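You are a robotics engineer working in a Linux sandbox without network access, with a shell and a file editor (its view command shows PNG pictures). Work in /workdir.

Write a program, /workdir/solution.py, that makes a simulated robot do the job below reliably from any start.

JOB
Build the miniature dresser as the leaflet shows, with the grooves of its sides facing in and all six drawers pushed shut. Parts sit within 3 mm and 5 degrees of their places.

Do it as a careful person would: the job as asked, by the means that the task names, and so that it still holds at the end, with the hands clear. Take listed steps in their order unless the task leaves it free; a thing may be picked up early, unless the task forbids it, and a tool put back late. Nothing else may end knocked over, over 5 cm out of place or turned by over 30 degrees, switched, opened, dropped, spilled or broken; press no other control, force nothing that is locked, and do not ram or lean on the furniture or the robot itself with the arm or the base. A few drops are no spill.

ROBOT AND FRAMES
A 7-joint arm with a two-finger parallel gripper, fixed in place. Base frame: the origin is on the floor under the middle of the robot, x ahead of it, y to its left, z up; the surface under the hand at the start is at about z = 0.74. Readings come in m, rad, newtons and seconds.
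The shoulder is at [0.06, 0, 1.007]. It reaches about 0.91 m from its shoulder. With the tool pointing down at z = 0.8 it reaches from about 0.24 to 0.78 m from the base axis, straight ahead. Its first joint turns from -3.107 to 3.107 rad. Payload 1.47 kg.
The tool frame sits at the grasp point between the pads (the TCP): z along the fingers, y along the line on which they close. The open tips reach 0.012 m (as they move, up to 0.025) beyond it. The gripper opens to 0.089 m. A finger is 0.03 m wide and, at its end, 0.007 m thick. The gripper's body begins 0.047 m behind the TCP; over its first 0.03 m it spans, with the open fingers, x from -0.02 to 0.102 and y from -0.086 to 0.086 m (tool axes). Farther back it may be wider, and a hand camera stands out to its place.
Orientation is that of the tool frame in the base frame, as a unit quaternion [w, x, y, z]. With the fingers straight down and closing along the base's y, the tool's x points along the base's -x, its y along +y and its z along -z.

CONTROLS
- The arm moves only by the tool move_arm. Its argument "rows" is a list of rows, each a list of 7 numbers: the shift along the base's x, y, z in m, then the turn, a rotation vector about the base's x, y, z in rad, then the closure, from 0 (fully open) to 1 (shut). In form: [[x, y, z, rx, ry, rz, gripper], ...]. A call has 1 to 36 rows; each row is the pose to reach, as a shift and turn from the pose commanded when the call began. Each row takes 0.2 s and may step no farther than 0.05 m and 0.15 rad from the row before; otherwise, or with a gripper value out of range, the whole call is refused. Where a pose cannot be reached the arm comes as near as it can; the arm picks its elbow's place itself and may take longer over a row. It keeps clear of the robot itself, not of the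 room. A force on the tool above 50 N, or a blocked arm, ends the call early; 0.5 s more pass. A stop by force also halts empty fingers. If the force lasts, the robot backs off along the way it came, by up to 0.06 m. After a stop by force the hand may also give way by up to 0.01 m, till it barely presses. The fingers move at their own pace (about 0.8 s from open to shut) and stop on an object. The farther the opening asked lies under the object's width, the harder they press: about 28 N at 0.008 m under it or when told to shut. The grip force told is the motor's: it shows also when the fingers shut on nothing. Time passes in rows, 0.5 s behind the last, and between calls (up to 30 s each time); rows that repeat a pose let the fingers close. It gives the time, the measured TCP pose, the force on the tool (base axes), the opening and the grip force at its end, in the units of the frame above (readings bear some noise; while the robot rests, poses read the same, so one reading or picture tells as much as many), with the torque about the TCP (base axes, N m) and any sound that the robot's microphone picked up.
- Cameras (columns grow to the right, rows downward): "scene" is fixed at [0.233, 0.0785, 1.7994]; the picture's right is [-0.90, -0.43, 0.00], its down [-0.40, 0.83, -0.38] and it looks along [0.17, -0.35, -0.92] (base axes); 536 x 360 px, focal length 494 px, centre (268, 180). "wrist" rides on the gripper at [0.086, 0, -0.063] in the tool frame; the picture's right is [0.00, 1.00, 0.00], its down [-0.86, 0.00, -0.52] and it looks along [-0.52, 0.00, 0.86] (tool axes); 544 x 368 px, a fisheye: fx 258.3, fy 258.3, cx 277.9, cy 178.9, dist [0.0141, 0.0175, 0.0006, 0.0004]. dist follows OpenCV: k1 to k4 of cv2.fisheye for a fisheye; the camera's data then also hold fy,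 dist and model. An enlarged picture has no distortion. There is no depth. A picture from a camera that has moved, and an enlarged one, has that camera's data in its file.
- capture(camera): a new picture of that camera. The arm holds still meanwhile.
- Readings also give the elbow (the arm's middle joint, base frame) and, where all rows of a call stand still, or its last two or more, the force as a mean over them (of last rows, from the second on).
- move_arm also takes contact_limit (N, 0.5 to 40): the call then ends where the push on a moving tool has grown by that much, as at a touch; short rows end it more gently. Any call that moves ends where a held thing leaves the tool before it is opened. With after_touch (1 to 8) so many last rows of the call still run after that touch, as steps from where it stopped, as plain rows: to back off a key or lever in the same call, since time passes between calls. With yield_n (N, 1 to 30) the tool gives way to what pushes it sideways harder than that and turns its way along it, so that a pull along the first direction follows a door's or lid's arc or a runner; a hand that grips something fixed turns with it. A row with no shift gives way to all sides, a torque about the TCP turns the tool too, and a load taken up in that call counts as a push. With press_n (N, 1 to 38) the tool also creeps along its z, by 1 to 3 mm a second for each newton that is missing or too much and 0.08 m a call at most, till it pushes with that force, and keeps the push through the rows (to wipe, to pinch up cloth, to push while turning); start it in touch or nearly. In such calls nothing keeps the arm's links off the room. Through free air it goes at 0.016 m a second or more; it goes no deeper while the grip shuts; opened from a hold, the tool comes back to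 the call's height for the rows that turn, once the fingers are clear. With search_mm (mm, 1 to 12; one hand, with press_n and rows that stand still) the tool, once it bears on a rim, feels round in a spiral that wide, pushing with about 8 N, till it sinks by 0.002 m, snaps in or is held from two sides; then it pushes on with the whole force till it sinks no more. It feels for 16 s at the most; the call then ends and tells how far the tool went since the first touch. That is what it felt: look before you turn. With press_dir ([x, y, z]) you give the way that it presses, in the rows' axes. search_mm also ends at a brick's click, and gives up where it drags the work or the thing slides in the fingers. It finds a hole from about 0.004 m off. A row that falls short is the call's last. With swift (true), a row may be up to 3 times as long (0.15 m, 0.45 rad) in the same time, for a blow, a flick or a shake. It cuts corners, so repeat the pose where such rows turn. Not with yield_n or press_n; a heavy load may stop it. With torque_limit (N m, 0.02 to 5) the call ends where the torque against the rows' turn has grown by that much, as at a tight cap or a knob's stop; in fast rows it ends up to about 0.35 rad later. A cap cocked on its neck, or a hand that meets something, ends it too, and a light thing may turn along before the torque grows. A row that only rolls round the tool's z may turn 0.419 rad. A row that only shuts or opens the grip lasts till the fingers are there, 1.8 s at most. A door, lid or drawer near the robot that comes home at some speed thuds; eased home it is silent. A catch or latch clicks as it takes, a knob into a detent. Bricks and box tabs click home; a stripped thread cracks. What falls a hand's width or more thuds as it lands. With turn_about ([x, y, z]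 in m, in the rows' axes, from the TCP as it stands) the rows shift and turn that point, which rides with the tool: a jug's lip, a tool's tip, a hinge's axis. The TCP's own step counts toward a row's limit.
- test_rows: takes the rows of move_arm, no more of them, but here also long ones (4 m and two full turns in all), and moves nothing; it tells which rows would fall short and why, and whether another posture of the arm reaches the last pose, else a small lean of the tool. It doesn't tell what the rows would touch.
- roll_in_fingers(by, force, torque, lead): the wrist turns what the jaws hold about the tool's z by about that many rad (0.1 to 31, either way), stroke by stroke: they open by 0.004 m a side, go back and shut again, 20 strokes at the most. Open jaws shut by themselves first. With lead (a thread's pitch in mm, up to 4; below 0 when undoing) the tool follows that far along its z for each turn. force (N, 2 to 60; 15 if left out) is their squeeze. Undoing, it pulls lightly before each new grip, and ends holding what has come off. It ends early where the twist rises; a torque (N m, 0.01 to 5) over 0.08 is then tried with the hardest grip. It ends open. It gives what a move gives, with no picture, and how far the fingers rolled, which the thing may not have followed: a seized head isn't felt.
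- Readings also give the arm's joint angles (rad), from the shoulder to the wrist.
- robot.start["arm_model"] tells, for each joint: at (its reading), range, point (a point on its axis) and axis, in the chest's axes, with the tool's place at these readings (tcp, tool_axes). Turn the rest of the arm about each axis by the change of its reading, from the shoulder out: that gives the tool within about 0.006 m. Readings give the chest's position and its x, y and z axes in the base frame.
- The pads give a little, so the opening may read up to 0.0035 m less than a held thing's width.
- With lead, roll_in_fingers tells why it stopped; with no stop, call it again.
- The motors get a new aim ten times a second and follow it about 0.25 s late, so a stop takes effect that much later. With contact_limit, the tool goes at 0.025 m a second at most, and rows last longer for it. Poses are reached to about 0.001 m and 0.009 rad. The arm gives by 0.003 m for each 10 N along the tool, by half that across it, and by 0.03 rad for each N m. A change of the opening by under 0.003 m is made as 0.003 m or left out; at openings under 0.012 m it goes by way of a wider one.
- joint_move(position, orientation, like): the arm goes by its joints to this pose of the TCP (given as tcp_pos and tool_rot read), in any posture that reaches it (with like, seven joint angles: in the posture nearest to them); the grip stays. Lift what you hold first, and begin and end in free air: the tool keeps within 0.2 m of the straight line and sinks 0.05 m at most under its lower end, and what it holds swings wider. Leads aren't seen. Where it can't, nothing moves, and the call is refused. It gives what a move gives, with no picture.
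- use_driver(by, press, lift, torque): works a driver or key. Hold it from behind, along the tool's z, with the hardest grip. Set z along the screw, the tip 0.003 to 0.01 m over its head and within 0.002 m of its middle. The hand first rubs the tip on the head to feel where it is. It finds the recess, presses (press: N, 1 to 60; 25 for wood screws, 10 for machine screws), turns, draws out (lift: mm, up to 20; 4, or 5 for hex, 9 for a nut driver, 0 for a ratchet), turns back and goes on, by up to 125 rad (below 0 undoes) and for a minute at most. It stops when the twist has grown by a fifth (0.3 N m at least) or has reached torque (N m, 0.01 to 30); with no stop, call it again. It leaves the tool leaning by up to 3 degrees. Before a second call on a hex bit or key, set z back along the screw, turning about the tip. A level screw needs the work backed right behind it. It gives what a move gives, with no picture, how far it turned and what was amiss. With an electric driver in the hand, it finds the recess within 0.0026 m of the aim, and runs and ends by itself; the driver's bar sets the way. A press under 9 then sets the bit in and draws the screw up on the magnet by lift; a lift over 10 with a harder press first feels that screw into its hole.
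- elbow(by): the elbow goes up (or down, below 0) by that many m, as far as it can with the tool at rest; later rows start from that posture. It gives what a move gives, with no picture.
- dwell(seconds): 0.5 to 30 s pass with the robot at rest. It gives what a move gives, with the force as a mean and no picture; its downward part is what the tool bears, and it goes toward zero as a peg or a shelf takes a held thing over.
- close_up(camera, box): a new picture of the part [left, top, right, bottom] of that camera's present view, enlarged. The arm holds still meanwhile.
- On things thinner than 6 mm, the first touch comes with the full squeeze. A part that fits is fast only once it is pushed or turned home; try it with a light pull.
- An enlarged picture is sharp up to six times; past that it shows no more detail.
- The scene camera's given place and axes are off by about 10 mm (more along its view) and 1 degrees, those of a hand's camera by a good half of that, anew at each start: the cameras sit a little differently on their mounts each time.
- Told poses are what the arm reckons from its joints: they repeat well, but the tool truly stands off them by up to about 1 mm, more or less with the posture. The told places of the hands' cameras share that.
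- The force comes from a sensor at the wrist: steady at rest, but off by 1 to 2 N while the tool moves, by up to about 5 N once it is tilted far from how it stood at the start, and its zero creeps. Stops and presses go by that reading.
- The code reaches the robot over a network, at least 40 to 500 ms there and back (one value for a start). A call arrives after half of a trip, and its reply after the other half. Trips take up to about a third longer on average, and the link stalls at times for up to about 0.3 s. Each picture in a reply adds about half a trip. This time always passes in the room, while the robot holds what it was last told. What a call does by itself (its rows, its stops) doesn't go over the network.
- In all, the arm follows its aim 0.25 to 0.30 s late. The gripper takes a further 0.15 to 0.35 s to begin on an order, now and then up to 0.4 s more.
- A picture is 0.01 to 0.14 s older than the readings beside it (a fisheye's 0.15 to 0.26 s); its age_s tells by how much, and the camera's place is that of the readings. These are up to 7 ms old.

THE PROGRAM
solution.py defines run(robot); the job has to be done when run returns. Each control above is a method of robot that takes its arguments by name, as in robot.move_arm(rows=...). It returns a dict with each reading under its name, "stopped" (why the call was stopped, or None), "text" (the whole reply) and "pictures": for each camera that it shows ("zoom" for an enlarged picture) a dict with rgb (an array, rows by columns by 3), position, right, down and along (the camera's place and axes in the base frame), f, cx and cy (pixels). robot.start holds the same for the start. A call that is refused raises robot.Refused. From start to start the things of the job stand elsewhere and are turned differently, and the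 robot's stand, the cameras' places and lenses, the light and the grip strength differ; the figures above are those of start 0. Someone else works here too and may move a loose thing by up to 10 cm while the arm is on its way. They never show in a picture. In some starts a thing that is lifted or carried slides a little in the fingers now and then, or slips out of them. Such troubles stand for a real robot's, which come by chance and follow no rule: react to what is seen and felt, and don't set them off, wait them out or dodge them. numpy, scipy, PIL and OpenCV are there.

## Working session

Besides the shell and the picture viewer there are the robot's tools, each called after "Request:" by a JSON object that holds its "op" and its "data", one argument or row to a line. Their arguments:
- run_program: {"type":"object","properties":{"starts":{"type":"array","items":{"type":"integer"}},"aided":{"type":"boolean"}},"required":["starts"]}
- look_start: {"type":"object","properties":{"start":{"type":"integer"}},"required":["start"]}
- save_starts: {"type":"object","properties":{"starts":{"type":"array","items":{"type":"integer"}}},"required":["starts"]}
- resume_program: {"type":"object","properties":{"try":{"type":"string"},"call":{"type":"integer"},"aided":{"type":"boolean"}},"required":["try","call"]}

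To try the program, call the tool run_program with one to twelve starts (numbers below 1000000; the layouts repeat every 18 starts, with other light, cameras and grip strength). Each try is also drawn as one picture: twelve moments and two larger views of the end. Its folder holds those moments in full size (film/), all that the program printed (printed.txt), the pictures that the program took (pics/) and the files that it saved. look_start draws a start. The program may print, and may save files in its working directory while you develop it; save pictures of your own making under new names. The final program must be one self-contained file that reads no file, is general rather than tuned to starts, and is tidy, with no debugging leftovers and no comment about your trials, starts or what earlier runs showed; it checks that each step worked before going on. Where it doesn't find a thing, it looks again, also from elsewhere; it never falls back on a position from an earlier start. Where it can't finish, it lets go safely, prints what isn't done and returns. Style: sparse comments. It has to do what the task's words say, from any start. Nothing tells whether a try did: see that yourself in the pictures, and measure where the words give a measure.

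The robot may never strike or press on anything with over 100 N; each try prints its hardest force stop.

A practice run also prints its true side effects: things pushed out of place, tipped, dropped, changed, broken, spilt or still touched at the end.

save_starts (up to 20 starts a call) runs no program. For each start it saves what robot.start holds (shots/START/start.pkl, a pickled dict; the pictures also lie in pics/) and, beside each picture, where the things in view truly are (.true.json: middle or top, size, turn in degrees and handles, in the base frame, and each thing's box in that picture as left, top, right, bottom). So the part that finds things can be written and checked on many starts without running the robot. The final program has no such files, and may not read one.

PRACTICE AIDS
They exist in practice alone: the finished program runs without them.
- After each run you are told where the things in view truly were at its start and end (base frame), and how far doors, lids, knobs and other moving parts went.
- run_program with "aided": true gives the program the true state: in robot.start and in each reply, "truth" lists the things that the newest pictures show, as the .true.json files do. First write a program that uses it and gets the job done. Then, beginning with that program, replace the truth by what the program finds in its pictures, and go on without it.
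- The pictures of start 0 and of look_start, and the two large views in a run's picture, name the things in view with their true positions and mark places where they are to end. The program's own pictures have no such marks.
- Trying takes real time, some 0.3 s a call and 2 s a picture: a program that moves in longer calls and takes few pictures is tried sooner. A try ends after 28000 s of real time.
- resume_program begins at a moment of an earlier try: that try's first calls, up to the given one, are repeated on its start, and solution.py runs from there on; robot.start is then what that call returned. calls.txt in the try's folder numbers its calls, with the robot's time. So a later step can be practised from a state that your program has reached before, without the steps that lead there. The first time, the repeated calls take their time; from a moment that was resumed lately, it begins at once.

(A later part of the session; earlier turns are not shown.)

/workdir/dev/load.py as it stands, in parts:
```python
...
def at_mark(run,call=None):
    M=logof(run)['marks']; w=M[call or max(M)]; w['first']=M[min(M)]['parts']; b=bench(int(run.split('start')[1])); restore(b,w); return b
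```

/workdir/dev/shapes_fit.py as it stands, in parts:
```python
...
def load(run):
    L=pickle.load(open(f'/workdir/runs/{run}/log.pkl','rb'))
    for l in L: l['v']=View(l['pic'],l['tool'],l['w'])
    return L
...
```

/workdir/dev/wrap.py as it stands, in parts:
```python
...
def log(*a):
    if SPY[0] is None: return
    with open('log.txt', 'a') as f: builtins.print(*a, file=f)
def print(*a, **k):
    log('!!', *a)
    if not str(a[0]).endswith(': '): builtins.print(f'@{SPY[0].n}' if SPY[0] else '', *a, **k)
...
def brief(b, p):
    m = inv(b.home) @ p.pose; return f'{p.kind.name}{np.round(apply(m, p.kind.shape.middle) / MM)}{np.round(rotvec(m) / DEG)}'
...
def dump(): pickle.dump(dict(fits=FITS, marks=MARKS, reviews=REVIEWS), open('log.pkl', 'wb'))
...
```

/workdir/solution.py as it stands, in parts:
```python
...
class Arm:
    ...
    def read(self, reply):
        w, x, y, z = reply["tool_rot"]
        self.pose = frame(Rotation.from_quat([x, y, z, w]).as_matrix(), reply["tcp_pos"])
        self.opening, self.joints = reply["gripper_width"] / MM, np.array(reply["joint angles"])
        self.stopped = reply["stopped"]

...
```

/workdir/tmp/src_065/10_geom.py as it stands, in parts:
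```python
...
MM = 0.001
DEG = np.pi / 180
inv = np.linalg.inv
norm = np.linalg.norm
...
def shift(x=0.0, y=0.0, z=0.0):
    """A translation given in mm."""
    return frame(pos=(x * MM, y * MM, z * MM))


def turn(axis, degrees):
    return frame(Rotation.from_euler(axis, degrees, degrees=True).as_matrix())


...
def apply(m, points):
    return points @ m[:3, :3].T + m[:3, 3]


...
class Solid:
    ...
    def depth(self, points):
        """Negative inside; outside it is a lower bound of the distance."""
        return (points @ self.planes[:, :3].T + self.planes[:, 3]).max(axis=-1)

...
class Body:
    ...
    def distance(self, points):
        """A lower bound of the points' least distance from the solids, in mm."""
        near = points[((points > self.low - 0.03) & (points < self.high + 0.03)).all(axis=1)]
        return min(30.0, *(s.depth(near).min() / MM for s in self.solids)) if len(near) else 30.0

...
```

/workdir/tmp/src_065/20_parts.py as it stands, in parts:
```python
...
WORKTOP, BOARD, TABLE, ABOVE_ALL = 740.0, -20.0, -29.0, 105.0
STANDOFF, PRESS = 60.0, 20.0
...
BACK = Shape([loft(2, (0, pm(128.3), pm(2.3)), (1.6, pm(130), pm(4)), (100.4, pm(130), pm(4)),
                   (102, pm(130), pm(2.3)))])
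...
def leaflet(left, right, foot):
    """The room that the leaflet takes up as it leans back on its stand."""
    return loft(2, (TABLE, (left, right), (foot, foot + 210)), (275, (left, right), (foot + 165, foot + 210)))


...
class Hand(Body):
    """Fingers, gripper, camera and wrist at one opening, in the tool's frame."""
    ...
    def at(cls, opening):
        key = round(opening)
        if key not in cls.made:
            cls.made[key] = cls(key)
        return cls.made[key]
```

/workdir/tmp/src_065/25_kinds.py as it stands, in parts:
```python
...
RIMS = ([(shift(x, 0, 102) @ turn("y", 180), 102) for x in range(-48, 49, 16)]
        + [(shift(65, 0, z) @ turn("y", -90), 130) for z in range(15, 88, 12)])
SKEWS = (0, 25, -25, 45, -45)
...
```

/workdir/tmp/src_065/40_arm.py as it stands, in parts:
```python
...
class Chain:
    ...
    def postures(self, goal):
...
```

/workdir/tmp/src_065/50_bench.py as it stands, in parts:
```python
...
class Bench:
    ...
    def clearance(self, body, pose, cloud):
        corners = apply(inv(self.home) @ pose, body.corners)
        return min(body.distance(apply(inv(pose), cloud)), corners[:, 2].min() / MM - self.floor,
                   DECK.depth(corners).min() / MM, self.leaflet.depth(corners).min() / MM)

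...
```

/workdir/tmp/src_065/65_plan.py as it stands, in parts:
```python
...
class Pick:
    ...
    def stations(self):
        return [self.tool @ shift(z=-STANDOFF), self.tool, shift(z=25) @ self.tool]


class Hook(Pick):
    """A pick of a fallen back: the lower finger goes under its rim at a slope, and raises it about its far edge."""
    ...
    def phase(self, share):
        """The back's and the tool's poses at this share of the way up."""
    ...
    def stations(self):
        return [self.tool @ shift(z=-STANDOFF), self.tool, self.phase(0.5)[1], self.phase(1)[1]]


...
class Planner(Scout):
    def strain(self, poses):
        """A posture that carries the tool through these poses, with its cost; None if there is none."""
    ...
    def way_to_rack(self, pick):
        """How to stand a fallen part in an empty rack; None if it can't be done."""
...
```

```bash
cd /workdir && cat src/10_geom.py src/40_arm.py
```

```text
"""Builds the miniature dresser: finds each part in pictures, fits it by sight and touch, and checks it."""
import collections
import contextlib
import copy
import functools
import heapq
import itertools

import cv2
import numpy as np
from scipy.optimize import least_squares
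from scipy.spatial import ConvexHull, cKDTree
from scipy.spatial.transform import Rotation
from scipy.stats import theilslopes

MM = 0.001
DEG = np.pi / 180
inv = np.linalg.inv
norm = np.linalg.norm


# ---------------------------------------------------------------- frames

def frame(rot=None, pos=(0, 0, 0)):
    m = np.eye(4)
    if rot is not None:
        m[:3, :3] = rot
    m[:3, 3] = pos
    return m


def shift(x=0.0, y=0.0, z=0.0):
    """A translation given in mm."""
    return frame(pos=(x * MM, y * MM, z * MM))


def turn(axis, degrees):
    return frame(Rotation.from_euler(axis, degrees, degrees=True).as_matrix())


def twist(d):
    return frame(cv2.Rodrigues(np.array(d[3:6], float))[0], d[:3])


def rotvec(m):
    return Rotation.from_matrix(m[:3, :3]).as_rotvec()


def apply(m, points):
    return points @ m[:3, :3].T + m[:3, 3]


def gap(a, b):
    """Distance (mm) and angle (degrees) between two poses."""
    d = inv(a) @ b
    return norm(d[:3, 3]) / MM, norm(rotvec(d)) / DEG


def level(m):
    return frame(pos=m[:3, 3]) @ turn("z", np.arctan2(m[1, 0], m[0, 0]) / DEG)


def spread(*values):
    """Three lengths in mm and three angles in degrees, as a vector in m and rad."""
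    return np.array(values, float) * np.repeat([MM, DEG], 3)


# ---------------------------------------------------------------- solids

class Solid:
    """A convex solid through a row of polygons (mm)."""

    def __init__(self, rings):
        rings = np.array(rings, float) * MM
        self.points = rings.reshape(-1, 3)
        self.edges = np.array([(r[i - 1], r[i]) for r in rings for i in range(len(r))]
                              + [pair for a, b in zip(rings, rings[1:]) for pair in zip(a, b)])
        self.planes = np.unique(ConvexHull(self.points).equations.round(7), axis=0)

    def depth(self, points):
        """Negative inside; outside it is a lower bound of the distance."""
        return (points @ self.planes[:, :3].T + self.planes[:, 3]).max(axis=-1)

    def span(self, eye, points, grow):
        """Where each ray from the eye (0) to its point (1) enters and leaves the solid."""
        room = grow - self.planes[:, :3] @ eye - self.planes[:, 3]
        rate = (points - eye) @ self.planes[:, :3].T
        t = room / np.where(np.abs(rate) < 1e-12, 1e-12, rate)
        return np.where(rate <= -1e-12, t, 0).max(axis=1), np.where(rate > -1e-12, t, 1).min(axis=1).clip(None, 1)


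def pm(width, middle=0.0):
    return middle - width / 2, middle + width / 2


def loft(axis, *sections):
    """A solid through rectangles, each given by its place along the axis and its two other ranges."""
    return Solid([[np.insert(np.array([u[i], v[j]], float), axis, at) for i, j in ((0, 0), (1, 0), (1, 1), (0, 1))]
                  for at, u, v in sections])


def box(x, y, z):
    return loft(2, (z[0], x, y), (z[1], x, y))


def lathe(height, *sections):
    """A round solid along y, from pairs of place and radius."""
    angles = np.arange(18) * 20 * DEG
    return Solid([np.c_[r * np.cos(angles), y + 0 * angles, height + r * np.sin(angles)] for y, r in sections])


class Body:
    """Convex solids less holes."""

    def __init__(self, solids, holes=()):
        self.solids, self.holes = list(solids), list(holes)
        self.corners = np.vstack([s.points for s in self.solids])
        self.low, self.high = self.corners.min(axis=0), self.corners.max(axis=0)
        self.middle, self.size = (self.low + self.high) / 2, (self.high - self.low) / MM
        self.radius = norm(self.corners - self.middle, axis=1).max()

    def distance(self, points):
        """A lower bound of the points' least distance from the solids, in mm."""
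        near = points[((points > self.low - 0.03) & (points < self.high + 0.03)).all(axis=1)]
        return min(30.0, *(s.depth(near).min() / MM for s in self.solids)) if len(near) else 30.0

    def contains(self, points):
        inside = np.any([s.depth(points) < 1e-7 for s in self.solids], axis=0)
        for hole in self.holes:
            inside &= hole.depth(points) > 1e-6
        return inside

    def hides(self, eye, points):
        """Which points this body hides from the eye (all in its own frame)."""
        hidden = np.zeros(len(points), bool)
        cuts = [h.span(eye, points, 0.05 * MM) for h in self.holes]
        for solid in self.solids:
            a, b = solid.span(eye, points, -0.05 * MM)
            inside = b - a
            for c, d in cuts:
                inside = inside - (np.minimum(b, d) - np.maximum(a, c)).clip(0)
            hidden |= inside > 1e-4
        return hidden


class Shape(Body):
    """A body with short edge pieces for matching against pictures, and surface points for clearance."""

    def __init__(self, solids, holes=()):
        super().__init__(solids, holes)
        segments = np.vstack([s.edges for s in self.solids + self.holes])
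        lengths = norm(segments[:, 1] - segments[:, 0], axis=1)
        counts = np.ceil(lengths / MM - 1e-6).astype(int)
        edge = np.repeat(np.arange(len(counts)), counts)
        rank = np.concatenate([np.arange(n) for n in counts])
        share = (rank + 0.5) / counts[edge]
        along = (segments[edge, 1] - segments[edge, 0]) / lengths[edge, None]
        points = segments[edge, 0] + along * (share * lengths[edge])[:, None]
        u = np.cross(along, [0.36, 0.48, 0.8])
        u /= norm(u, axis=1)[:, None]
        angles = np.arange(90) * 4 * DEG + 0.05
        around = u[:, None] * np.cos(angles)[:, None] + np.cross(along, u)[:, None] * np.sin(angles)[:, None]
        wood = self.contains(points[:, None] + 0.08 * MM * around)
        bend = np.abs(wood.mean(axis=1) - 0.5) * 360
        keep = (bend > 15) & (bend < 170)
        keep &= np.isin(np.arange(len(keep)), np.unique(points.round(6), axis=0, return_index=True)[1])
        self.points, self.along, self.around, self.wood = points[keep], along[keep], around[keep], wood[keep]
        self.rank, self.bend, self.length = (rank - counts[edge] // 2)[keep], bend[keep], lengths[edge][keep] / MM
        self.group, self.stress = np.abs(self.along).argmax(axis=1), np.ones(3)
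        grid = np.stack(np.meshgrid(*(np.linspace(a, b, 2 + int((b - a) / (6 * MM)))
                                      for a, b in zip(self.low, self.high))), axis=-1).reshape(-1, 3)
        self.skin = np.vstack([self.corners, self.points[self.rank % 4 == 0], grid[self.contains(grid)]])
        core = np.random.default_rng(0).uniform(self.low + 1.5 * MM, self.high - 1.5 * MM, (400, 3))
        self.core = core[self.contains(core)][:120]

    def stressed(self, *stress):
        """The same shape, with its edges along x, y and z counting by these factors."""
        other = copy.copy(self)
        other.stress = np.array(stress)
        return other


# ---------------------------------------------------------------- the arm

class Trouble(Exception):
    """A step didn't work out; the caller looks again and retries."""


class Impasse(Trouble):
    """No way is seen to go on, so the parts may not lie as was thought."""


class Chain:
    """The arm's kinematics, for choosing postures."""

    def __init__(self, start):
        model = start["arm_model"]
        chest = frame(np.transpose(start["chest axes"]), start["chest position"])
        self.at, (self.low, self.high) = np.array(model["at"]), np.transpose(model["range"])
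        self.points, self.axes = apply(chest, np.array(model["point"])), np.array(model["axis"]) @ chest[:3, :3].T
        self.axes /= norm(self.axes, axis=1)[:, None]
        self.tool = chest @ frame(Rotation.from_matrix(np.transpose(model["tool_axes"])).as_matrix(), model["tcp"])
        self.shoulder = self.points[0]

    def forward(self, joints):
        m, points, axes = np.eye(4), [], []
        for point, axis, angle in zip(self.points, self.axes, joints - self.at):
            points.append(apply(m, point))
            axes.append(m[:3, :3] @ axis)
            rot = cv2.Rodrigues(axis * angle)[0]
            m = m @ frame(rot, point - rot @ point)
        return m @ self.tool, np.array(points), np.array(axes)

    def solve(self, goal, seed):
        """Joints for the pose, with the elbow as upright as the limits allow; None if out of reach."""
        low, high = self.low + 0.1, self.high - 0.1
        # The arm bridges the small gap in its wrist's roll by itself, with a swing of the elbow.
        low[3], low[6], high[6] = 0.62, -3.19, 3.19
        q, lean = np.clip(seed, low, high), 0.004 * np.array([0, 0, 1, 0, 0.5, 0, 0])
        for _ in range(40):
            pose, points, axes = self.forward(q)
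            miss = np.r_[goal[:3, 3] - pose[:3, 3], 0.3 * cv2.Rodrigues(goal[:3, :3] @ pose[:3, :3].T)[0][:, 0]]
            rates = np.vstack([np.cross(axes, pose[:3, 3] - points).T, 0.3 * axes.T, np.diag(lean)])
            wanted, free = np.r_[miss, -lean * q], np.ones(7, bool)
            for _ in range(3):
                j = rates * free
                d = np.linalg.solve(j.T @ j + 1e-4 * np.eye(7), j.T @ wanted)
                stuck = free & ((q <= low) & (d < 0) | (q >= high) & (d > 0))
                if not stuck.any():
                    break
                free &= ~stuck
            q = np.clip(q + d * min(1.0, 0.5 / max(np.abs(d).max(), 1e-9)), low, high)
            if np.abs(d).max() < 3e-3:
                break
        near_body = q[0] > 1.8 and q[1] > 0.75
        return q if norm(miss) < 2 * MM and abs(q[2]) < 1.3 and not near_body else None

    def postures(self, goal):
        wrist = goal[:3, 3] - 0.25 * goal[:3, 2] - self.shoulder
        if norm(wrist) > 0.75:
            return []
        seed = np.array([np.arctan2(wrist[1], wrist[0]), 0, 0, 1.6, 0, 1.5, 0])
        x = self.forward(seed)[0][:3, :3].T @ goal[:3, 0]
        roll = np.arctan2(x[1], x[0])
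        rolls = [roll] if abs(roll) < 2.4 else [roll, roll - np.sign(roll) * 2 * np.pi]
        found = [self.solve(goal, np.r_[seed[:6], r]) for r in rolls]
        return sorted((q for q in found if q is not None), key=lambda q: abs(q[2]) + 0.5 * abs(q[6]))

    def line(self, first, last, shares):
        """The tool's poses on the direct way between two postures."""
        return [self.forward(first + s * (last - first))[0] for s in shares]

    def sweep(self, first, last):
        """The poses between the ends of that way, a row apart at the most."""
        shares = np.linspace(0, 1, 21)
        poses = self.line(first, last, shares)
        rows = np.cumsum([0] + [max(np.divide(gap(a, b), (40, 7.6))) for a, b in zip(poses, poses[1:])])
        return self.line(first, last, np.interp(np.linspace(0, rows[-1], int(rows[-1]) + 2), rows, shares)[1:-1])


def apart(a, b):
    """How much two postures differ, leaving aside turns of two joints that cancel each other."""
    d = a - b
    return np.abs([d[0] + d[2], d[1], d[3], d[5], d[4] + d[6]]).max()


def between(a, b, share):
    rot = cv2.Rodrigues(rotvec(b @ inv(a)) * share)[0]
    return frame(rot @ a[:3, :3], a[:3, 3] + (b[:3, 3] - a[:3, 3]) * share)


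class Arm:
    def __init__(self, robot):
        self.robot, self.chain = robot, Chain(robot.start)
        self.closure, self.mount, self.lens = 0.0, np.eye(4), View(robot.start["pictures"]["wrist"])
        self.read(robot.start)
        self.aim = self.pose

    def read(self, reply):
        w, x, y, z = reply["tool_rot"]
        self.pose = frame(Rotation.from_quat([x, y, z, w]).as_matrix(), reply["tcp_pos"])
        self.opening, self.joints = reply["gripper_width"] / MM, np.array(reply["joint angles"])
        self.stopped = reply["stopped"]

    def move(self, *legs, touch=None, **options):
        """Straight moves; a leg is (pose, mm for each row). True if the last pose was reached."""
        path, last = [], self.aim
        for goal, pace in legs:
            length, angle = gap(last, goal)
            count = max(1, int(np.ceil(max(length / pace, angle / min(8.4, max(1.0, 0.4 * pace))))))
            path += [between(last, goal, (k + 1) / count) for k in range(count)]
            last = goal
        options |= {"contact_limit": float(touch)} if touch else {}
        while path:
            part = list(itertools.takewhile(lambda p: gap(self.aim, p)[1] < 150, path[:36]))
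            path = path[len(part):]
            rows = [[*(p[:3, 3] - self.aim[:3, 3]), *rotvec(p @ inv(self.aim)), self.closure] for p in part]
            self.read(self.robot.move_arm(rows=np.array(rows).tolist(), **options))
            self.aim = part[-1]
            length, angle = gap(self.aim, self.pose)
            if self.stopped or length > 5 or angle > 2.5:
                self.aim = self.pose
                return False
        return True

    def go(self, goal, pace=30):
        """A straight move through free air, made good once if it falls short."""
        if not self.move((goal, pace)) and (self.stopped or not self.move((goal, pace))):
            raise Trouble(f"the arm didn't get there ({self.stopped or 'out of reach'})")

    def grip(self, opening):
        self.closure = float(np.clip(1 - opening / 88.9, 0, 1))
        self.move((self.aim, 1))

    def repose(self, joints):
        """Takes up the posture nearest to these joints, with the tool's pose unchanged."""
        x, y, z, w = Rotation.from_matrix(self.aim[:3, :3]).as_quat().tolist()
        try:
            self.read(self.robot.joint_move(position=self.aim[:3, 3].tolist(), orientation=[w, x, y, z],
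                                            like=joints.tolist()))
        except self.robot.Refused:
            return
        if self.stopped:
            self.aim = self.pose
            raise Trouble(f"the arm was stopped ({self.stopped})")

    def view(self, picture):
        view = View(picture, self.pose, self.opening)
        view.pose = view.mounted(self.mount)
        return view

    def settle(self):
        self.read(self.robot.dwell(seconds=0.5))
        length, angle = gap(self.aim, self.pose)
        if length > 1.2 or angle > 0.7:
            self.aim = self.pose

    def zoom(self, middle, half):
        half = np.minimum(np.clip(half, 46, 170), np.minimum(middle, self.lens.size - middle))
        area = np.rint(np.r_[middle - half, middle + half]).astype(int).tolist()
        return self.view(self.robot.close_up(camera="wrist", box=area)["pictures"]["zoom"])

    def look(self):
        """A wide picture of what lies before the wrist camera."""
        self.settle()
        return self.zoom(self.lens.centre, 135)

    def look_at(self, points, margin=6):
        """An enlarged wrist picture of these points, with a margin in mm."""
        self.settle()
        seen = apply(inv(self.pose @ self.mount @ CAMERA), points)
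        pixels = self.lens.pixels(seen).clip([4, 4], self.lens.size - [5, 24])
        return self.zoom((pixels.min(axis=0) + pixels.max(axis=0)) / 2,
                         np.ptp(pixels, axis=0).max() / 2 + self.lens.f * margin * MM / norm(seen, axis=1).min())
```

```bash
cd /workdir && cat > tmp/t_hook.py <<'EOF'
from dev.load import *
import collections
run=sys.argv[1]; b=at_mark(run,int(sys.argv[2]) if len(sys.argv)>2 else None); b.floor=TABLE
back=[p for p in b.loose if p.kind.name=='back'][0]
print(brief(b,back)); print(np.round(apply(inv(b.home)@back.pose,BACK.corners)/MM)[[4,5,6,7,8,9,10,11]])
print('leaflet',b.leaflet.points.min(0)/MM,b.leaflet.points.max(0)/MM, 'depth', b.leaflet.depth(apply(inv(b.home),back.corners)).min()/MM)
cloud, hand = b.cloud(back), Hand.at(30); low=np.vstack([cloud,b.racks])
print('pen',BACK.distance(apply(inv(back.pose),cloud)))
poses = [pose for same in back.kind.same if (pose := back.pose @ same)[2, 1] > 0]
C=collections.Counter(); good=[]
for (i,pose), (j,rim), skew, side, slope in itertools.product(enumerate(poses), enumerate(RIMS), SKEWS, (0, 180), (28, 33, 40, 48)):
    hook = Hook(back, pose, rim, turn("y", skew) @ turn("z", side), slope, b.board)
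    grip = hook.bite + 22 - hook.full
    key=(i,'long' if j<7 else 'short')
    if grip<=4: C[key,'grip']+=1; continue
    if not all(b.clearance(hand, tool, low) > 0.3 for tool in (hook.tool, hook.phase(0)[1])): C[key,'start']+=1; continue
    way = [hook.phase(share) for share in (0.3, 0.65, 1)] + [(pose, hook.tool @ shift(z=-STANDOFF))]
    if not all(b.clearance(hand, tool, cloud) > 4 for at,tool in way): C[key,'hand way']+=1; continue
    if not all(BACK.distance(apply(inv(at), cloud)) > -1.5 for at,tool in way): C[key,'back way']+=1; continue
    if not b.strain(hook.stations()): C[key,'reach']+=1; continue
    if not b.way_to_rack(hook): C[key,'rack']+=1; continue
    C[key,'ok']+=1
for k in sorted(C): print(k,C[k])
print([np.round(apply(inv(b.home)@p@RIMS[3][0],np.zeros(3))/MM) for p in poses],[np.round(apply(inv(b.home)@p@RIMS[10][0],np.zeros(3))/MM) for p in poses])
print('stands',[brief(b,s) for s in b.stands])
EOF
python3 -m tmp.t_hook 065_start146 197
```

```text
 back[-168.   92.   -1.][  -3. -146.  102.]
 [[-101.  135.   18.]
 [-230.  141.   18.]
 [-230.  142.   14.]
 [-101.  136.   14.]
 [-105.   42.  -16.]
 [-234.   48.  -16.]
 [-234.   49.  -20.]
 [-105.   44.  -20.]]
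 leaflet [-230.    113.73  -29.  ] [202.   323.73 275.  ] depth -0.4787541824095576
 pen 0.1473831629525985
 ((0, 'long'), 'start') 280
 ((0, 'short'), 'grip') 143
 ((0, 'short'), 'hand way') 1
 ((0, 'short'), 'reach') 40
 ((0, 'short'), 'start') 96
 ((1, 'long'), 'grip') 280
 ((1, 'short'), 'grip') 143
 ((1, 'short'), 'start') 137
 [array([-165.,  140.,   17.]), array([-170.,   44.,  -18.])] [array([-232.,   95.,   -1.]), array([-103.,   89.,   -1.])]
 stands ['side[-150.  -54.   36.][-0.  0. -0.]', 'side[-280.  -55.   36.][ -0.   0. 180.]', 'divider[-215.  -55.   36.][-0.  0.  0.]', 'back[-270.   32.   31.][ 4. -0. -0.]']
```

```bash
cd /workdir && cat > tmp/t_hook2.py <<'EOF'
from dev.load import *
import collections
run=sys.argv[1]; b=at_mark(run,int(sys.argv[2]) if len(sys.argv)>2 else None); b.floor=TABLE
back=[p for p in b.loose if p.kind.name=='back'][0]
cloud, hand = b.cloud(back), Hand.at(30); low=np.vstack([cloud,b.racks])
poses = [pose for same in back.kind.same if (pose := back.pose @ same)[2, 1] > 0]
for (i,pose), (j,rim), skew, side, slope in itertools.product(enumerate(poses), enumerate(RIMS), (0,25,-25,45,-45,60,-60,70,-70), (0, 180), (28, 33, 40, 48, 56, 64)):
    hook = Hook(back, pose, rim, turn("y", skew) @ turn("z", side), slope, b.board)
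    grip = hook.bite + 22 - hook.full
    if grip<=4: continue
    if not all(b.clearance(hand, tool, low) > 0.3 for tool in (hook.tool, hook.phase(0)[1])): continue
    way = [hook.phase(share) for share in (0.3, 0.65, 1)] + [(pose, hook.tool @ shift(z=-STANDOFF))]
    hw=min(b.clearance(hand, tool, cloud) for at,tool in way); bw=min(BACK.distance(apply(inv(at), cloud)) for at,tool in way)
    if hw<4 or bw<-1.5: continue
    st=hook.stations()
    r=[len(b.arm.chain.postures(s)) for s in st]
    if sum(map(bool,r))>=3: print(i,j,skew,side,slope,f'grip {grip:.1f} hw {hw:.0f} bw {bw:.1f}',r,[round(norm(s[:3,3]-0.25*s[:3,2]-b.arm.chain.shoulder),2) for s in st],np.round(st[1][:3,2],2), bool(b.strain(st)), bool(b.way_to_rack(hook)))
EOF
python3 -m tmp.t_hook2 065_start146 197 | head -60
```

```text
 0 9 0 0 64 grip 4.5 hw 30 bw 0.1 [1, 1, 1, 1] [np.float64(0.7), np.float64(0.68), np.float64(0.65), np.float64(0.57)] [ 0.29 -0.45 -0.84] True False
 0 9 0 180 64 grip 4.5 hw 30 bw 0.1 [1, 1, 1, 1] [np.float64(0.7), np.float64(0.68), np.float64(0.65), np.float64(0.57)] [ 0.29 -0.45 -0.84] True False
 0 10 0 0 64 grip 9.1 hw 26 bw 0.1 [1, 1, 1, 1] [np.float64(0.7), np.float64(0.69), np.float64(0.66), np.float64(0.58)] [ 0.29 -0.45 -0.84] True False
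 0 10 0 180 64 grip 9.1 hw 26 bw 0.1 [1, 1, 1, 1] [np.float64(0.7), np.float64(0.69), np.float64(0.66), np.float64(0.58)] [ 0.29 -0.45 -0.84] True False
 0 10 25 0 48 grip 8.4 hw 30 bw 0.1 [1, 1, 1, 1] [np.float64(0.71), np.float64(0.69), np.float64(0.65), np.float64(0.51)] [ 0.6  -0.64 -0.49] False False
 0 10 25 0 56 grip 8.2 hw 30 bw 0.1 [1, 1, 1, 1] [np.float64(0.67), np.float64(0.66), np.float64(0.62), np.float64(0.51)] [ 0.63 -0.54 -0.56] True False
 0 10 25 0 64 grip 8.4 hw 30 bw 0.1 [1, 1, 1, 1] [np.float64(0.63), np.float64(0.63), np.float64(0.59), np.float64(0.51)] [ 0.66 -0.43 -0.62] True False
 0 11 0 0 64 grip 13.0 hw 21 bw 0.1 [1, 1, 1, 1] [np.float64(0.71), np.float64(0.7), np.float64(0.66), np.float64(0.59)] [ 0.29 -0.45 -0.84] True False
 0 11 0 180 64 grip 13.0 hw 21 bw 0.1 [1, 1, 1, 1] [np.float64(0.71), np.float64(0.7), np.float64(0.66), np.float64(0.59)] [ 0.29 -0.45 -0.84] True False
 0 11 25 0 48 grip 13.0 hw 26 bw 0.1 [1, 1, 1, 1] [np.float64(0.71), np.float64(0.7), np.float64(0.66), np.float64(0.52)] [ 0.6  -0.64 -0.49] False False
 0 11 25 0 56 grip 13.0 hw 28 bw 0.1 [1, 1, 1, 1] [np.float64(0.67), np.float64(0.67), np.float64(0.63), np.float64(0.52)] [ 0.63 -0.54 -0.56] True False
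 0 11 25 0 64 grip 13.0 hw 30 bw 0.1 [1, 1, 1, 1] [np.float64(0.64), np.float64(0.64), np.float64(0.6), np.float64(0.52)] [ 0.66 -0.43 -0.62] True False
 0 12 25 0 48 grip 13.0 hw 20 bw 0.1 [1, 1, 1, 1] [np.float64(0.71), np.float64(0.7), np.float64(0.66), np.float64(0.52)] [ 0.6  -0.64 -0.49] False False
 0 12 25 0 56 grip 13.0 hw 23 bw 0.1 [1, 1, 1, 1] [np.float64(0.68), np.float64(0.67), np.float64(0.63), np.float64(0.52)] [ 0.63 -0.54 -0.56] True False
 0 12 25 0 64 grip 13.0 hw 23 bw 0.1 [1, 1, 1, 1] [np.float64(0.64), np.float64(0.64), np.float64(0.6), np.float64(0.52)] [ 0.66 -0.43 -0.62] True False
 0 13 25 180 56 grip 4.2 hw 20 bw 0.1 [1, 1, 1, 1] [np.float64(0.69), np.float64(0.68), np.float64(0.64), np.float64(0.53)] [ 0.63 -0.54 -0.56] True False
 0 13 25 180 64 grip 6.7 hw 20 bw 0.1 [1, 1, 1, 1] [np.float64(0.65), np.float64(0.65), np.float64(0.61), np.float64(0.53)] [ 0.66 -0.43 -0.62] True False
```

```bash
cd /workdir && python3 - <<'EOF'
import glob,re,collections
C=collections.Counter(); F=collections.Counter(); n=0
for d in sorted(glob.glob('runs/0*_start*')):
    s=int(d.split('start')[1])
    if s<70: continue
    try: src=open(d+'/solution.py').read(); t=open(d+'/printed.txt').read()
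    except Exception: continue
    if 'def main' in src or 'RESUME = b' in src or 'PLAN' in src: continue
    n+=1
    ev=re.findall(r'(\w+): [^\n]*(left the tool|slid in the|isn.t seen in the fingers)',t)
    for k,w in ev: C[k]+=1
    ok='is built' in t
    if not ok: print(d, [l[:90] for l in t.splitlines()[:3]])
print(n,C)
EOF
```

```text
runs/018_start87 ["@394 bottom left drawer: the dresser isn't where it was", "@428 bottom left drawer: the dresser isn't where it was", "@462 bottom left drawer: the dresser isn't where it was"]
runs/019_start74 ['@455 back out upper right shelf 4', "@483 bottom left drawer: the drawer isn't where it was", '@666 make room upper right drawer']
runs/023_start72 ['@185 DROP divider [-181.  -38.  193.]', '@185 divider: the arm was stopped on its way (dropped)', '@268 DROP top [-68. -41. 144.]']
runs/026_start72 ['@121 DROP left side [-92. -17. 123.]', '@121 left side: the arm was stopped on its way (dropped)', "@222 left side: it isn't seen in its place"]
runs/026_start73 ['@160 DROP left side [-61.  -3.  72.]', "@160 left side: the arm didn't get there (dropped)", '@227 back out right side 4']
runs/026_start80 ['@145 DROP divider [-215.  -51.  193.]', '@145 divider: the arm was stopped on its way (dropped)', "@240 divider: it isn't seen in its place"]
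runs/032_start90 ['@215 back out back 18', "@216 back: the back isn't seen in the fingers", '@238 make room back']
runs/032_start95 ['@89 trace(None):', '                  ~~~~~~~~~~^^^^^^', '  File "solution.py", line 523, in trace']
runs/035_start105 ['@548 upper right shelf: no shelf can be brought to its place', '@562 upper right shelf: no shelf can be brought to its place', '@895 rail: the arm was stopped on its way (stopped in row 12: the held thing left the tool']
runs/035_start99 ['@195 back: the arm was stopped on its way (stopped in row 6: the held thing left the tool;', '@239 back: the arm was stopped on its way (stopped in row 8: the held thing left the tool;', '@288 back: no back can be brought to its place']
runs/040_start109 ["Stopped: the dresser's base wasn't found.", 'Not done: left side, right side, divider, back, top, lower left shelf, lower right shelf, ']
runs/040_start110 ['right side: the arm was stopped on its way (stopped in row 13: the held thing left the too', "right side: the fingers didn't get hold of the shelf", "right side: the fingers didn't get hold of the shelf"]
runs/040_start115 ['divider: the arm was stopped on its way (stopped in row 7: the held thing left the tool; t', "divider: the divider isn't seen in the fingers", "divider: the divider isn't seen in the fingers"]
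runs/040_start116 ["Stopped: the dresser's base wasn't found.", 'Not done: left side, right side, divider, back, top, lower left shelf, lower right shelf, ']
runs/057_start127 ["@211 back: it doesn't sit in its place", '@363 back: no back can be brought to its place', '@483 back: no back can be brought to its place']
runs/059_start132 ["top: the arm didn't get there (stopped in row 1: the held thing left the tool; the command", 'top: no top can be brought to its place', 'top: no top can be brought to its place']
runs/062_start145 ['upper right shelf: no shelf can be brought to its place', 'upper right shelf: no shelf can be brought to its place', 'upper right shelf: no shelf can be brought to its place']
runs/065_start146 ['@181 back: the arm was stopped on its way (stopped in row 9: the held thing left the tool;', '@197 back: no back can be brought to its place', '@278 back: no back can be brought to its place']
91 Counter({'drawer': 18, 'shelf': 8, 'divider': 7, 'back': 5, 'rail': 4, 'top': 3, 'side': 1})
```

```bash
cd /workdir && cat > tmp/t_backs.py <<'EOF'
from dev.load import *
import os
seen=[]
for d in sorted(glob.glob('runs/0*_start*')):
    run=d.split('/')[1]
    if int(run[:3])<22 or not os.path.exists(d+'/log.pkl'): continue
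    try: M=pickle.load(open(d+'/log.pkl','rb'))['marks']
    except Exception as e: continue
    last=None
    for k in sorted(M):
        w=M[k]
        for n,p,s in w['parts']:
            if n=='back' and s is None and abs(p[2,2])<0.95:
                m=inv(w['home'])@p; c=apply(m,BACK.middle)/MM
                if last is None or norm(c-last)>12:
                    last=c; nrm=m[:3,1]*np.sign(m[2,1])
                    print(run,k,np.round(c),'tilt',round(np.arccos(nrm[2])/DEG),'toward',np.round(-nrm[:2]/max(1e-6,norm(nrm[:2])),1),'long axis',np.round(m[:3,0],1))
                    seen.append((run,k))
pickle.dump(seen,open('tmp/backs.pkl','wb'))
EOF
python3 -m tmp.t_backs; cat dev/x_multi.py dev/p_top.py
```

```text
 032_start90 238 [-276.  -17.   -6.] tilt 1 toward [ 0.8 -0.7] long axis [-1.  0. -0.]
 033_start90 667 [ 22.  85. -18.] tilt 1 toward [0.4 0.9] long axis [1. 0. 0.]
 033_start98 356 [-247.  -16.   -9.] tilt 10 toward [-0. -1.] long axis [ 1. -0. -0.]
 035_start99 211 [-265.  -26.   -9.] tilt 11 toward [-0. -1.] long axis [ 1. -0. -0.]
 036_start103 201 [-78.  82.  -6.] tilt 14 toward [-0.1  1. ] long axis [-1. -0.  0.]
 036_start90 206 [-59.  84. -19.] tilt 0 toward [ 0.9 -0.4] long axis [1. 0. 0.]
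 036_start91 210 [-133.    9.   -7.] tilt 13 toward [ 0.9 -0.5] long axis [0.5 0.8 0. ]
 036_start92 211 [-128.   83.   -7.] tilt 13 toward [-0.  1.] long axis [-1. -0. -0.]
 036_start95 222 [-178.   53.  -12.] tilt 7 toward [-1.  -0.1] long axis [-0.1  1.   0. ]
 036_start96 222 [-174.  -37.   -6.] tilt 0 toward [ 0.5 -0.9] long axis [0.9 0.4 0. ]
 036_start98 194 [-171.  -86.   -3.] tilt 6 toward [-0.2 -1. ] long axis [ 1.  -0.2 -0. ]
 038_start99 2 [-265.  -26.   -9.] tilt 11 toward [-0. -1.] long axis [ 1. -0. -0.]
 039_start96 2 [-174.  -37.   -6.] tilt 0 toward [ 0.5 -0.9] long axis [0.9 0.4 0. ]
 039_start96 53 [-180.  -23.   -8.] tilt 8 toward [ 0. -1.] long axis [ 0.9  0.4 -0.1]
 039_start96 141 [-270.  -12.   -7.] tilt 0 toward [ 0.3 -0.9] long axis [-1.  0. -0.]
 045_start96 2 [-174.  -37.   -6.] tilt 0 toward [ 0.5 -0.9] long axis [0.9 0.4 0. ]
 045_start96 52 [-183.  -14.  -10.] tilt 7 toward [ 0. -1.] long axis [-0.9 -0.4  0. ]
 058_start128 223 [-172.   93.   -1.] tilt 20 toward [0. 1.] long axis [ 1. -0. -0.]
 061_start120 313 [-108.   44.   -7.] tilt 13 toward [ 1.  -0.3] long axis [0.3 1.  0. ]
 061_start120 342 [-107.   60.   -6.] tilt 15 toward [ 0.2 -1. ] long axis [ 0.3  0.9 -0.2]
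 061_start120 388 [-82.  81.   1.] tilt 23 toward [-0. -1.] long axis [-0.   0.9 -0.4]
 061_start120 423 [-48.  82. -11.] tilt 16 toward [ 0. -1.] long axis [ 0.  -1.   0.3]
 061_start120 450 [-26.  79. -10.] tilt 15 toward [ 0. -1.] long axis [ 0.  -1.   0.3]
 061_start120 474 [  2.  81. -12.] tilt 14 toward [ 0.1 -1. ] long axis [ 0.  -1.   0.2]
 065_start146 197 [-168.   92.   -1.] tilt 20 toward [0. 1.] long axis [-1.  0.  0.]

# ---- fault injection (practice only): drops each of the chosen parts several times
DROP = dict(rng=None, left=None, count=0, armed=0)
_install, _move = Builder.install, Arm.move
def install(b, slot):
    if DROP['armed'] > 0:
        DROP['armed'] -= 1; DROP['b'] = b; DROP['name'] = slot.name
        DROP['left'] = WHERE(DROP['rng'])
    try: return _install(b, slot)
    finally: DROP['left'] = None
def move(a, *legs, touch=None, **o):
    if DROP['left'] is None: return _move(a, *legs, touch=touch, **o)
    if DROP['left'] >= 1 and not touch:
        DROP['left'] -= 1; return _move(a, *legs, touch=touch, **o)
    share, DROP['left'] = min(DROP['left'], 0.3) if touch else DROP['left'], None
    ps = [a.aim] + [l[0] for l in legs]; d = np.cumsum([0] + [gap(p, q)[0] + 1e-3 for p, q in zip(ps, ps[1:])])
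    u = np.interp(share * d[-1], d, np.arange(len(d))); n = int(u)
    _move(a, *legs[:n], (between(ps[n], ps[n + 1], u - n), legs[n][1]), touch=touch)
    was = a.closure; a.grip(a.opening + 14); a.closure = was; _move(a, (a.aim, 1))
    b = DROP['b']; DROP['count'] += 1
    print('DROP', DROP['name'], np.round(apply(inv(b.home) @ a.pose @ b.hold, b.held.kind.shape.middle) / MM))
    a.stopped = 'dropped'; b.setbacks = -1
    raise Trouble('')
Builder.install, Arm.move = install, move
_recover = Builder.recover
def recover(b, slot):
    dropped = b.setbacks == 0
    _recover(b, slot)
    if dropped:
        b.failed = []
        print('   lies', *(brief(b, p) for p in b.parts if p.kind is slot.kind and p.slot in (None, slot) and p not in DROP['known']))
    DROP['known'] = list(b.parts)
Builder.recover = recover
def main(b):
    DROP['rng'] = np.random.default_rng(int(abs(b.home[0, 3] * 1e7)) % 100000)
    for k, times in PLAN:
        slot = SLOTS[k]; DROP['armed'] = times; DROP['known'] = list(b.parts)
        while slot not in b.done:
            before = DROP['count']
            try: b.fill(slot)
            except Trouble as t:
                if DROP['count'] == before or b.setbacks > 6: 
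                    print('FAILED', t)
                    if k in (0, 1, 2, 4): return
                    DROP['armed'] = 0; b.held = None; break
                b.recover(slot)
    b.done = set(SLOTS)
def WHERE(rng): return rng.choice([rng.uniform(0, 1), rng.uniform(0, 1), rng.uniform(0.75, 1), rng.uniform(1, 2.3)])
PLAN = [(0, 1), (1, 1), (2, 1), (3, 0), (4, 3), (15, 3), (5, 2), (8, 2)]
```

```bash
cd /workdir && for d in runs/065_start* runs/061_start* runs/057_start* runs/058_start*; do [ -f $d/log.txt ] && echo -n "$d " && grep -m1 bearings $d/log.txt | cut -c1-120; done; cat dev/x_next.py dev/resume.py; cat dev/x_upto.py; grep -h "back" runs/058_start128/printed.txt | head
```

```text
runs/065_start146   bearings [0.18 0.29] [-230.    113.73  -29.  ] [202.   323.73 275.  ]
runs/065_start147   bearings [0.11 0.21] [-202.    122.37  -29.  ] [234.   332.37 275.  ]
runs/065_start148   bearings [0.14 0.26] [-226.    118.32  -29.  ] [206.   328.32 275.  ]
runs/065_start149   bearings [0.16 0.22] [-258.    117.48  -29.  ] [174.   327.48 275.  ]
runs/065_start150   bearings [0.15 0.3 ] [-306.  115.  -29.] [126. 325. 275.]
runs/065_start151   bearings [0.11 0.23] [-218.  114.  -29.] [214. 324. 275.]
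runs/065_start152   bearings [0.13 0.27] [-238.    116.31  -29.  ] [194.   326.31 275.  ]
runs/065_start153   bearings [0.11 0.21] [-234.    119.19  -29.  ] [198.   329.19 275.  ]
runs/061_start119   bearings [0.14 0.27] [-234.  120.  -29.] [202. 330. 275.]
runs/061_start120   bearings [0.15 0.3 ] [-266.    128.03  -29.  ] [170.   338.03 275.  ]
runs/061_start121   bearings [0.14 0.24] [-190.    114.24  -29.  ] [242.   324.24 275.  ]
runs/061_start122   bearings [0.16 0.28] [-190.    118.86  -29.  ] [246.   328.86 275.  ]
runs/061_start126   bearings [0.12 0.22] [-290.    131.29  -29.  ] [142.   341.29 275.  ]
runs/061_start127   bearings [0.2  0.31] [-250.    119.46  -29.  ] [186.   329.46 275.  ]
runs/061_start128   bearings [0.14 0.24] [-230.    113.07  -29.  ] [202.   323.07 275.  ]
runs/061_start129   bearings [0.18 0.33] [-202.    121.79  -29.  ] [234.   331.79 275.  ]
runs/057_start118   bearings [0.23 0.28] [-282.  118.  -29.] [154. 328. 275.]
runs/057_start119   bearings [0.14 0.27] [-234.  120.  -29.] [202. 330. 275.]
runs/057_start120   bearings [0.15 0.3 ] [-266.    127.69  -29.  ] [170.   337.69 275.  ]
runs/057_start121   bearings [0.14 0.24] [-190.    114.42  -29.  ] [242.   324.42 275.  ]
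runs/057_start122   bearings [0.16 0.28] [-190.  120.  -29.] [246. 330. 275.]
runs/057_start123   bearings [0.1  0.23] [-190.  132.  -29.] [242. 342. 275.]
runs/057_start124   bearings [0.17 0.27] [-226.    115.55  -29.  ] [210.   325.55 275.  ]
runs/057_start125   bearings [0.15 0.24] [-214.  126.  -29.] [218. 336. 275.]
runs/057_start126   bearings [0.13 0.21] [-290.   129.7  -29. ] [142.  339.7 275. ]
runs/057_start127   bearings [0.2  0.31] [-250.    119.82  -29.  ] [186.   329.82 275.  ]
runs/057_start128   bearings [0.15 0.24] [-230.    111.66  -29.  ] [202.   321.66 275.  ]
runs/057_start129   bearings [0.18 0.33] [-202.  122.  -29.] [234. 332. 275.]
runs/058_start100   bearings [0.11 0.22] [-282.   119.6  -29. ] [150.  329.6 275. ]
runs/058_start103   bearings [0.14 0.31] [-190.    111.92  -29.  ] [242.   321.92 275.  ]
runs/058_start105   bearings [0.15 0.24] [-190.  132.  -29.] [242. 342. 275.]
runs/058_start126   bearings [0.13 0.21] [-290.   131.1  -29. ] [142.  341.1 275. ]
runs/058_start127   bearings [0.2  0.31] [-250.    119.79  -29.  ] [186.   329.79 275.  ]
runs/058_start128   bearings [0.14 0.23] [-230.    112.07  -29.  ] [202.   322.07 275.  ]
runs/058_start96   bearings [0.12 0.23] [-306.    115.09  -29.  ] [126.   325.09 275.  ]
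runs/058_start97   bearings [0.2  0.35] [-218.  114.  -29.] [214. 324. 275.]

def main(b):
    slot = next(s for s in SLOTS if s not in b.done)
    b.fill(slot)
    print('done', [s.name for s in b.done])
import sys,pickle
run,call=sys.argv[1],int(sys.argv[2])
M=pickle.load(open(f'/workdir/runs/{run}/log.pkl','rb'))['marks']; w=M[call]
F=pickle.load(open(f'/workdir/runs/{sys.argv[3]}/log.pkl','rb'))['marks'] if len(sys.argv)>3 else M
w['first']=F[min(F)]['parts']
if len(sys.argv)>3: w.pop('stands',None)
open('/workdir/solution.py','a').write(f'\nRESUME = {pickle.dumps(w)!r}\n')

def main(b):
    for slot in SLOTS[:UPTO]:
        if slot not in b.done: b.fill(slot)
@207 back: the arm was stopped on its way (stopped in row 9: the held thing left the tool; the commanded pose is now the measured one)
@240 back: no back can be brought to its place
@254 back: no back can be brought to its place
@267 back: no back can be brought to its place
@279 back: no back can be brought to its place
@291 back: no back can be brought to its place
@303 back: no back can be brought to its place
@303 Stopped: the back couldn't be fitted.
@304 Not done: back, top, lower left shelf, lower right shelf, upper left shelf, upper right shelf, bottom left drawer, bottom right drawer, middle left drawer, middle right drawer, upper left drawer, upper right drawer, rail.
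```

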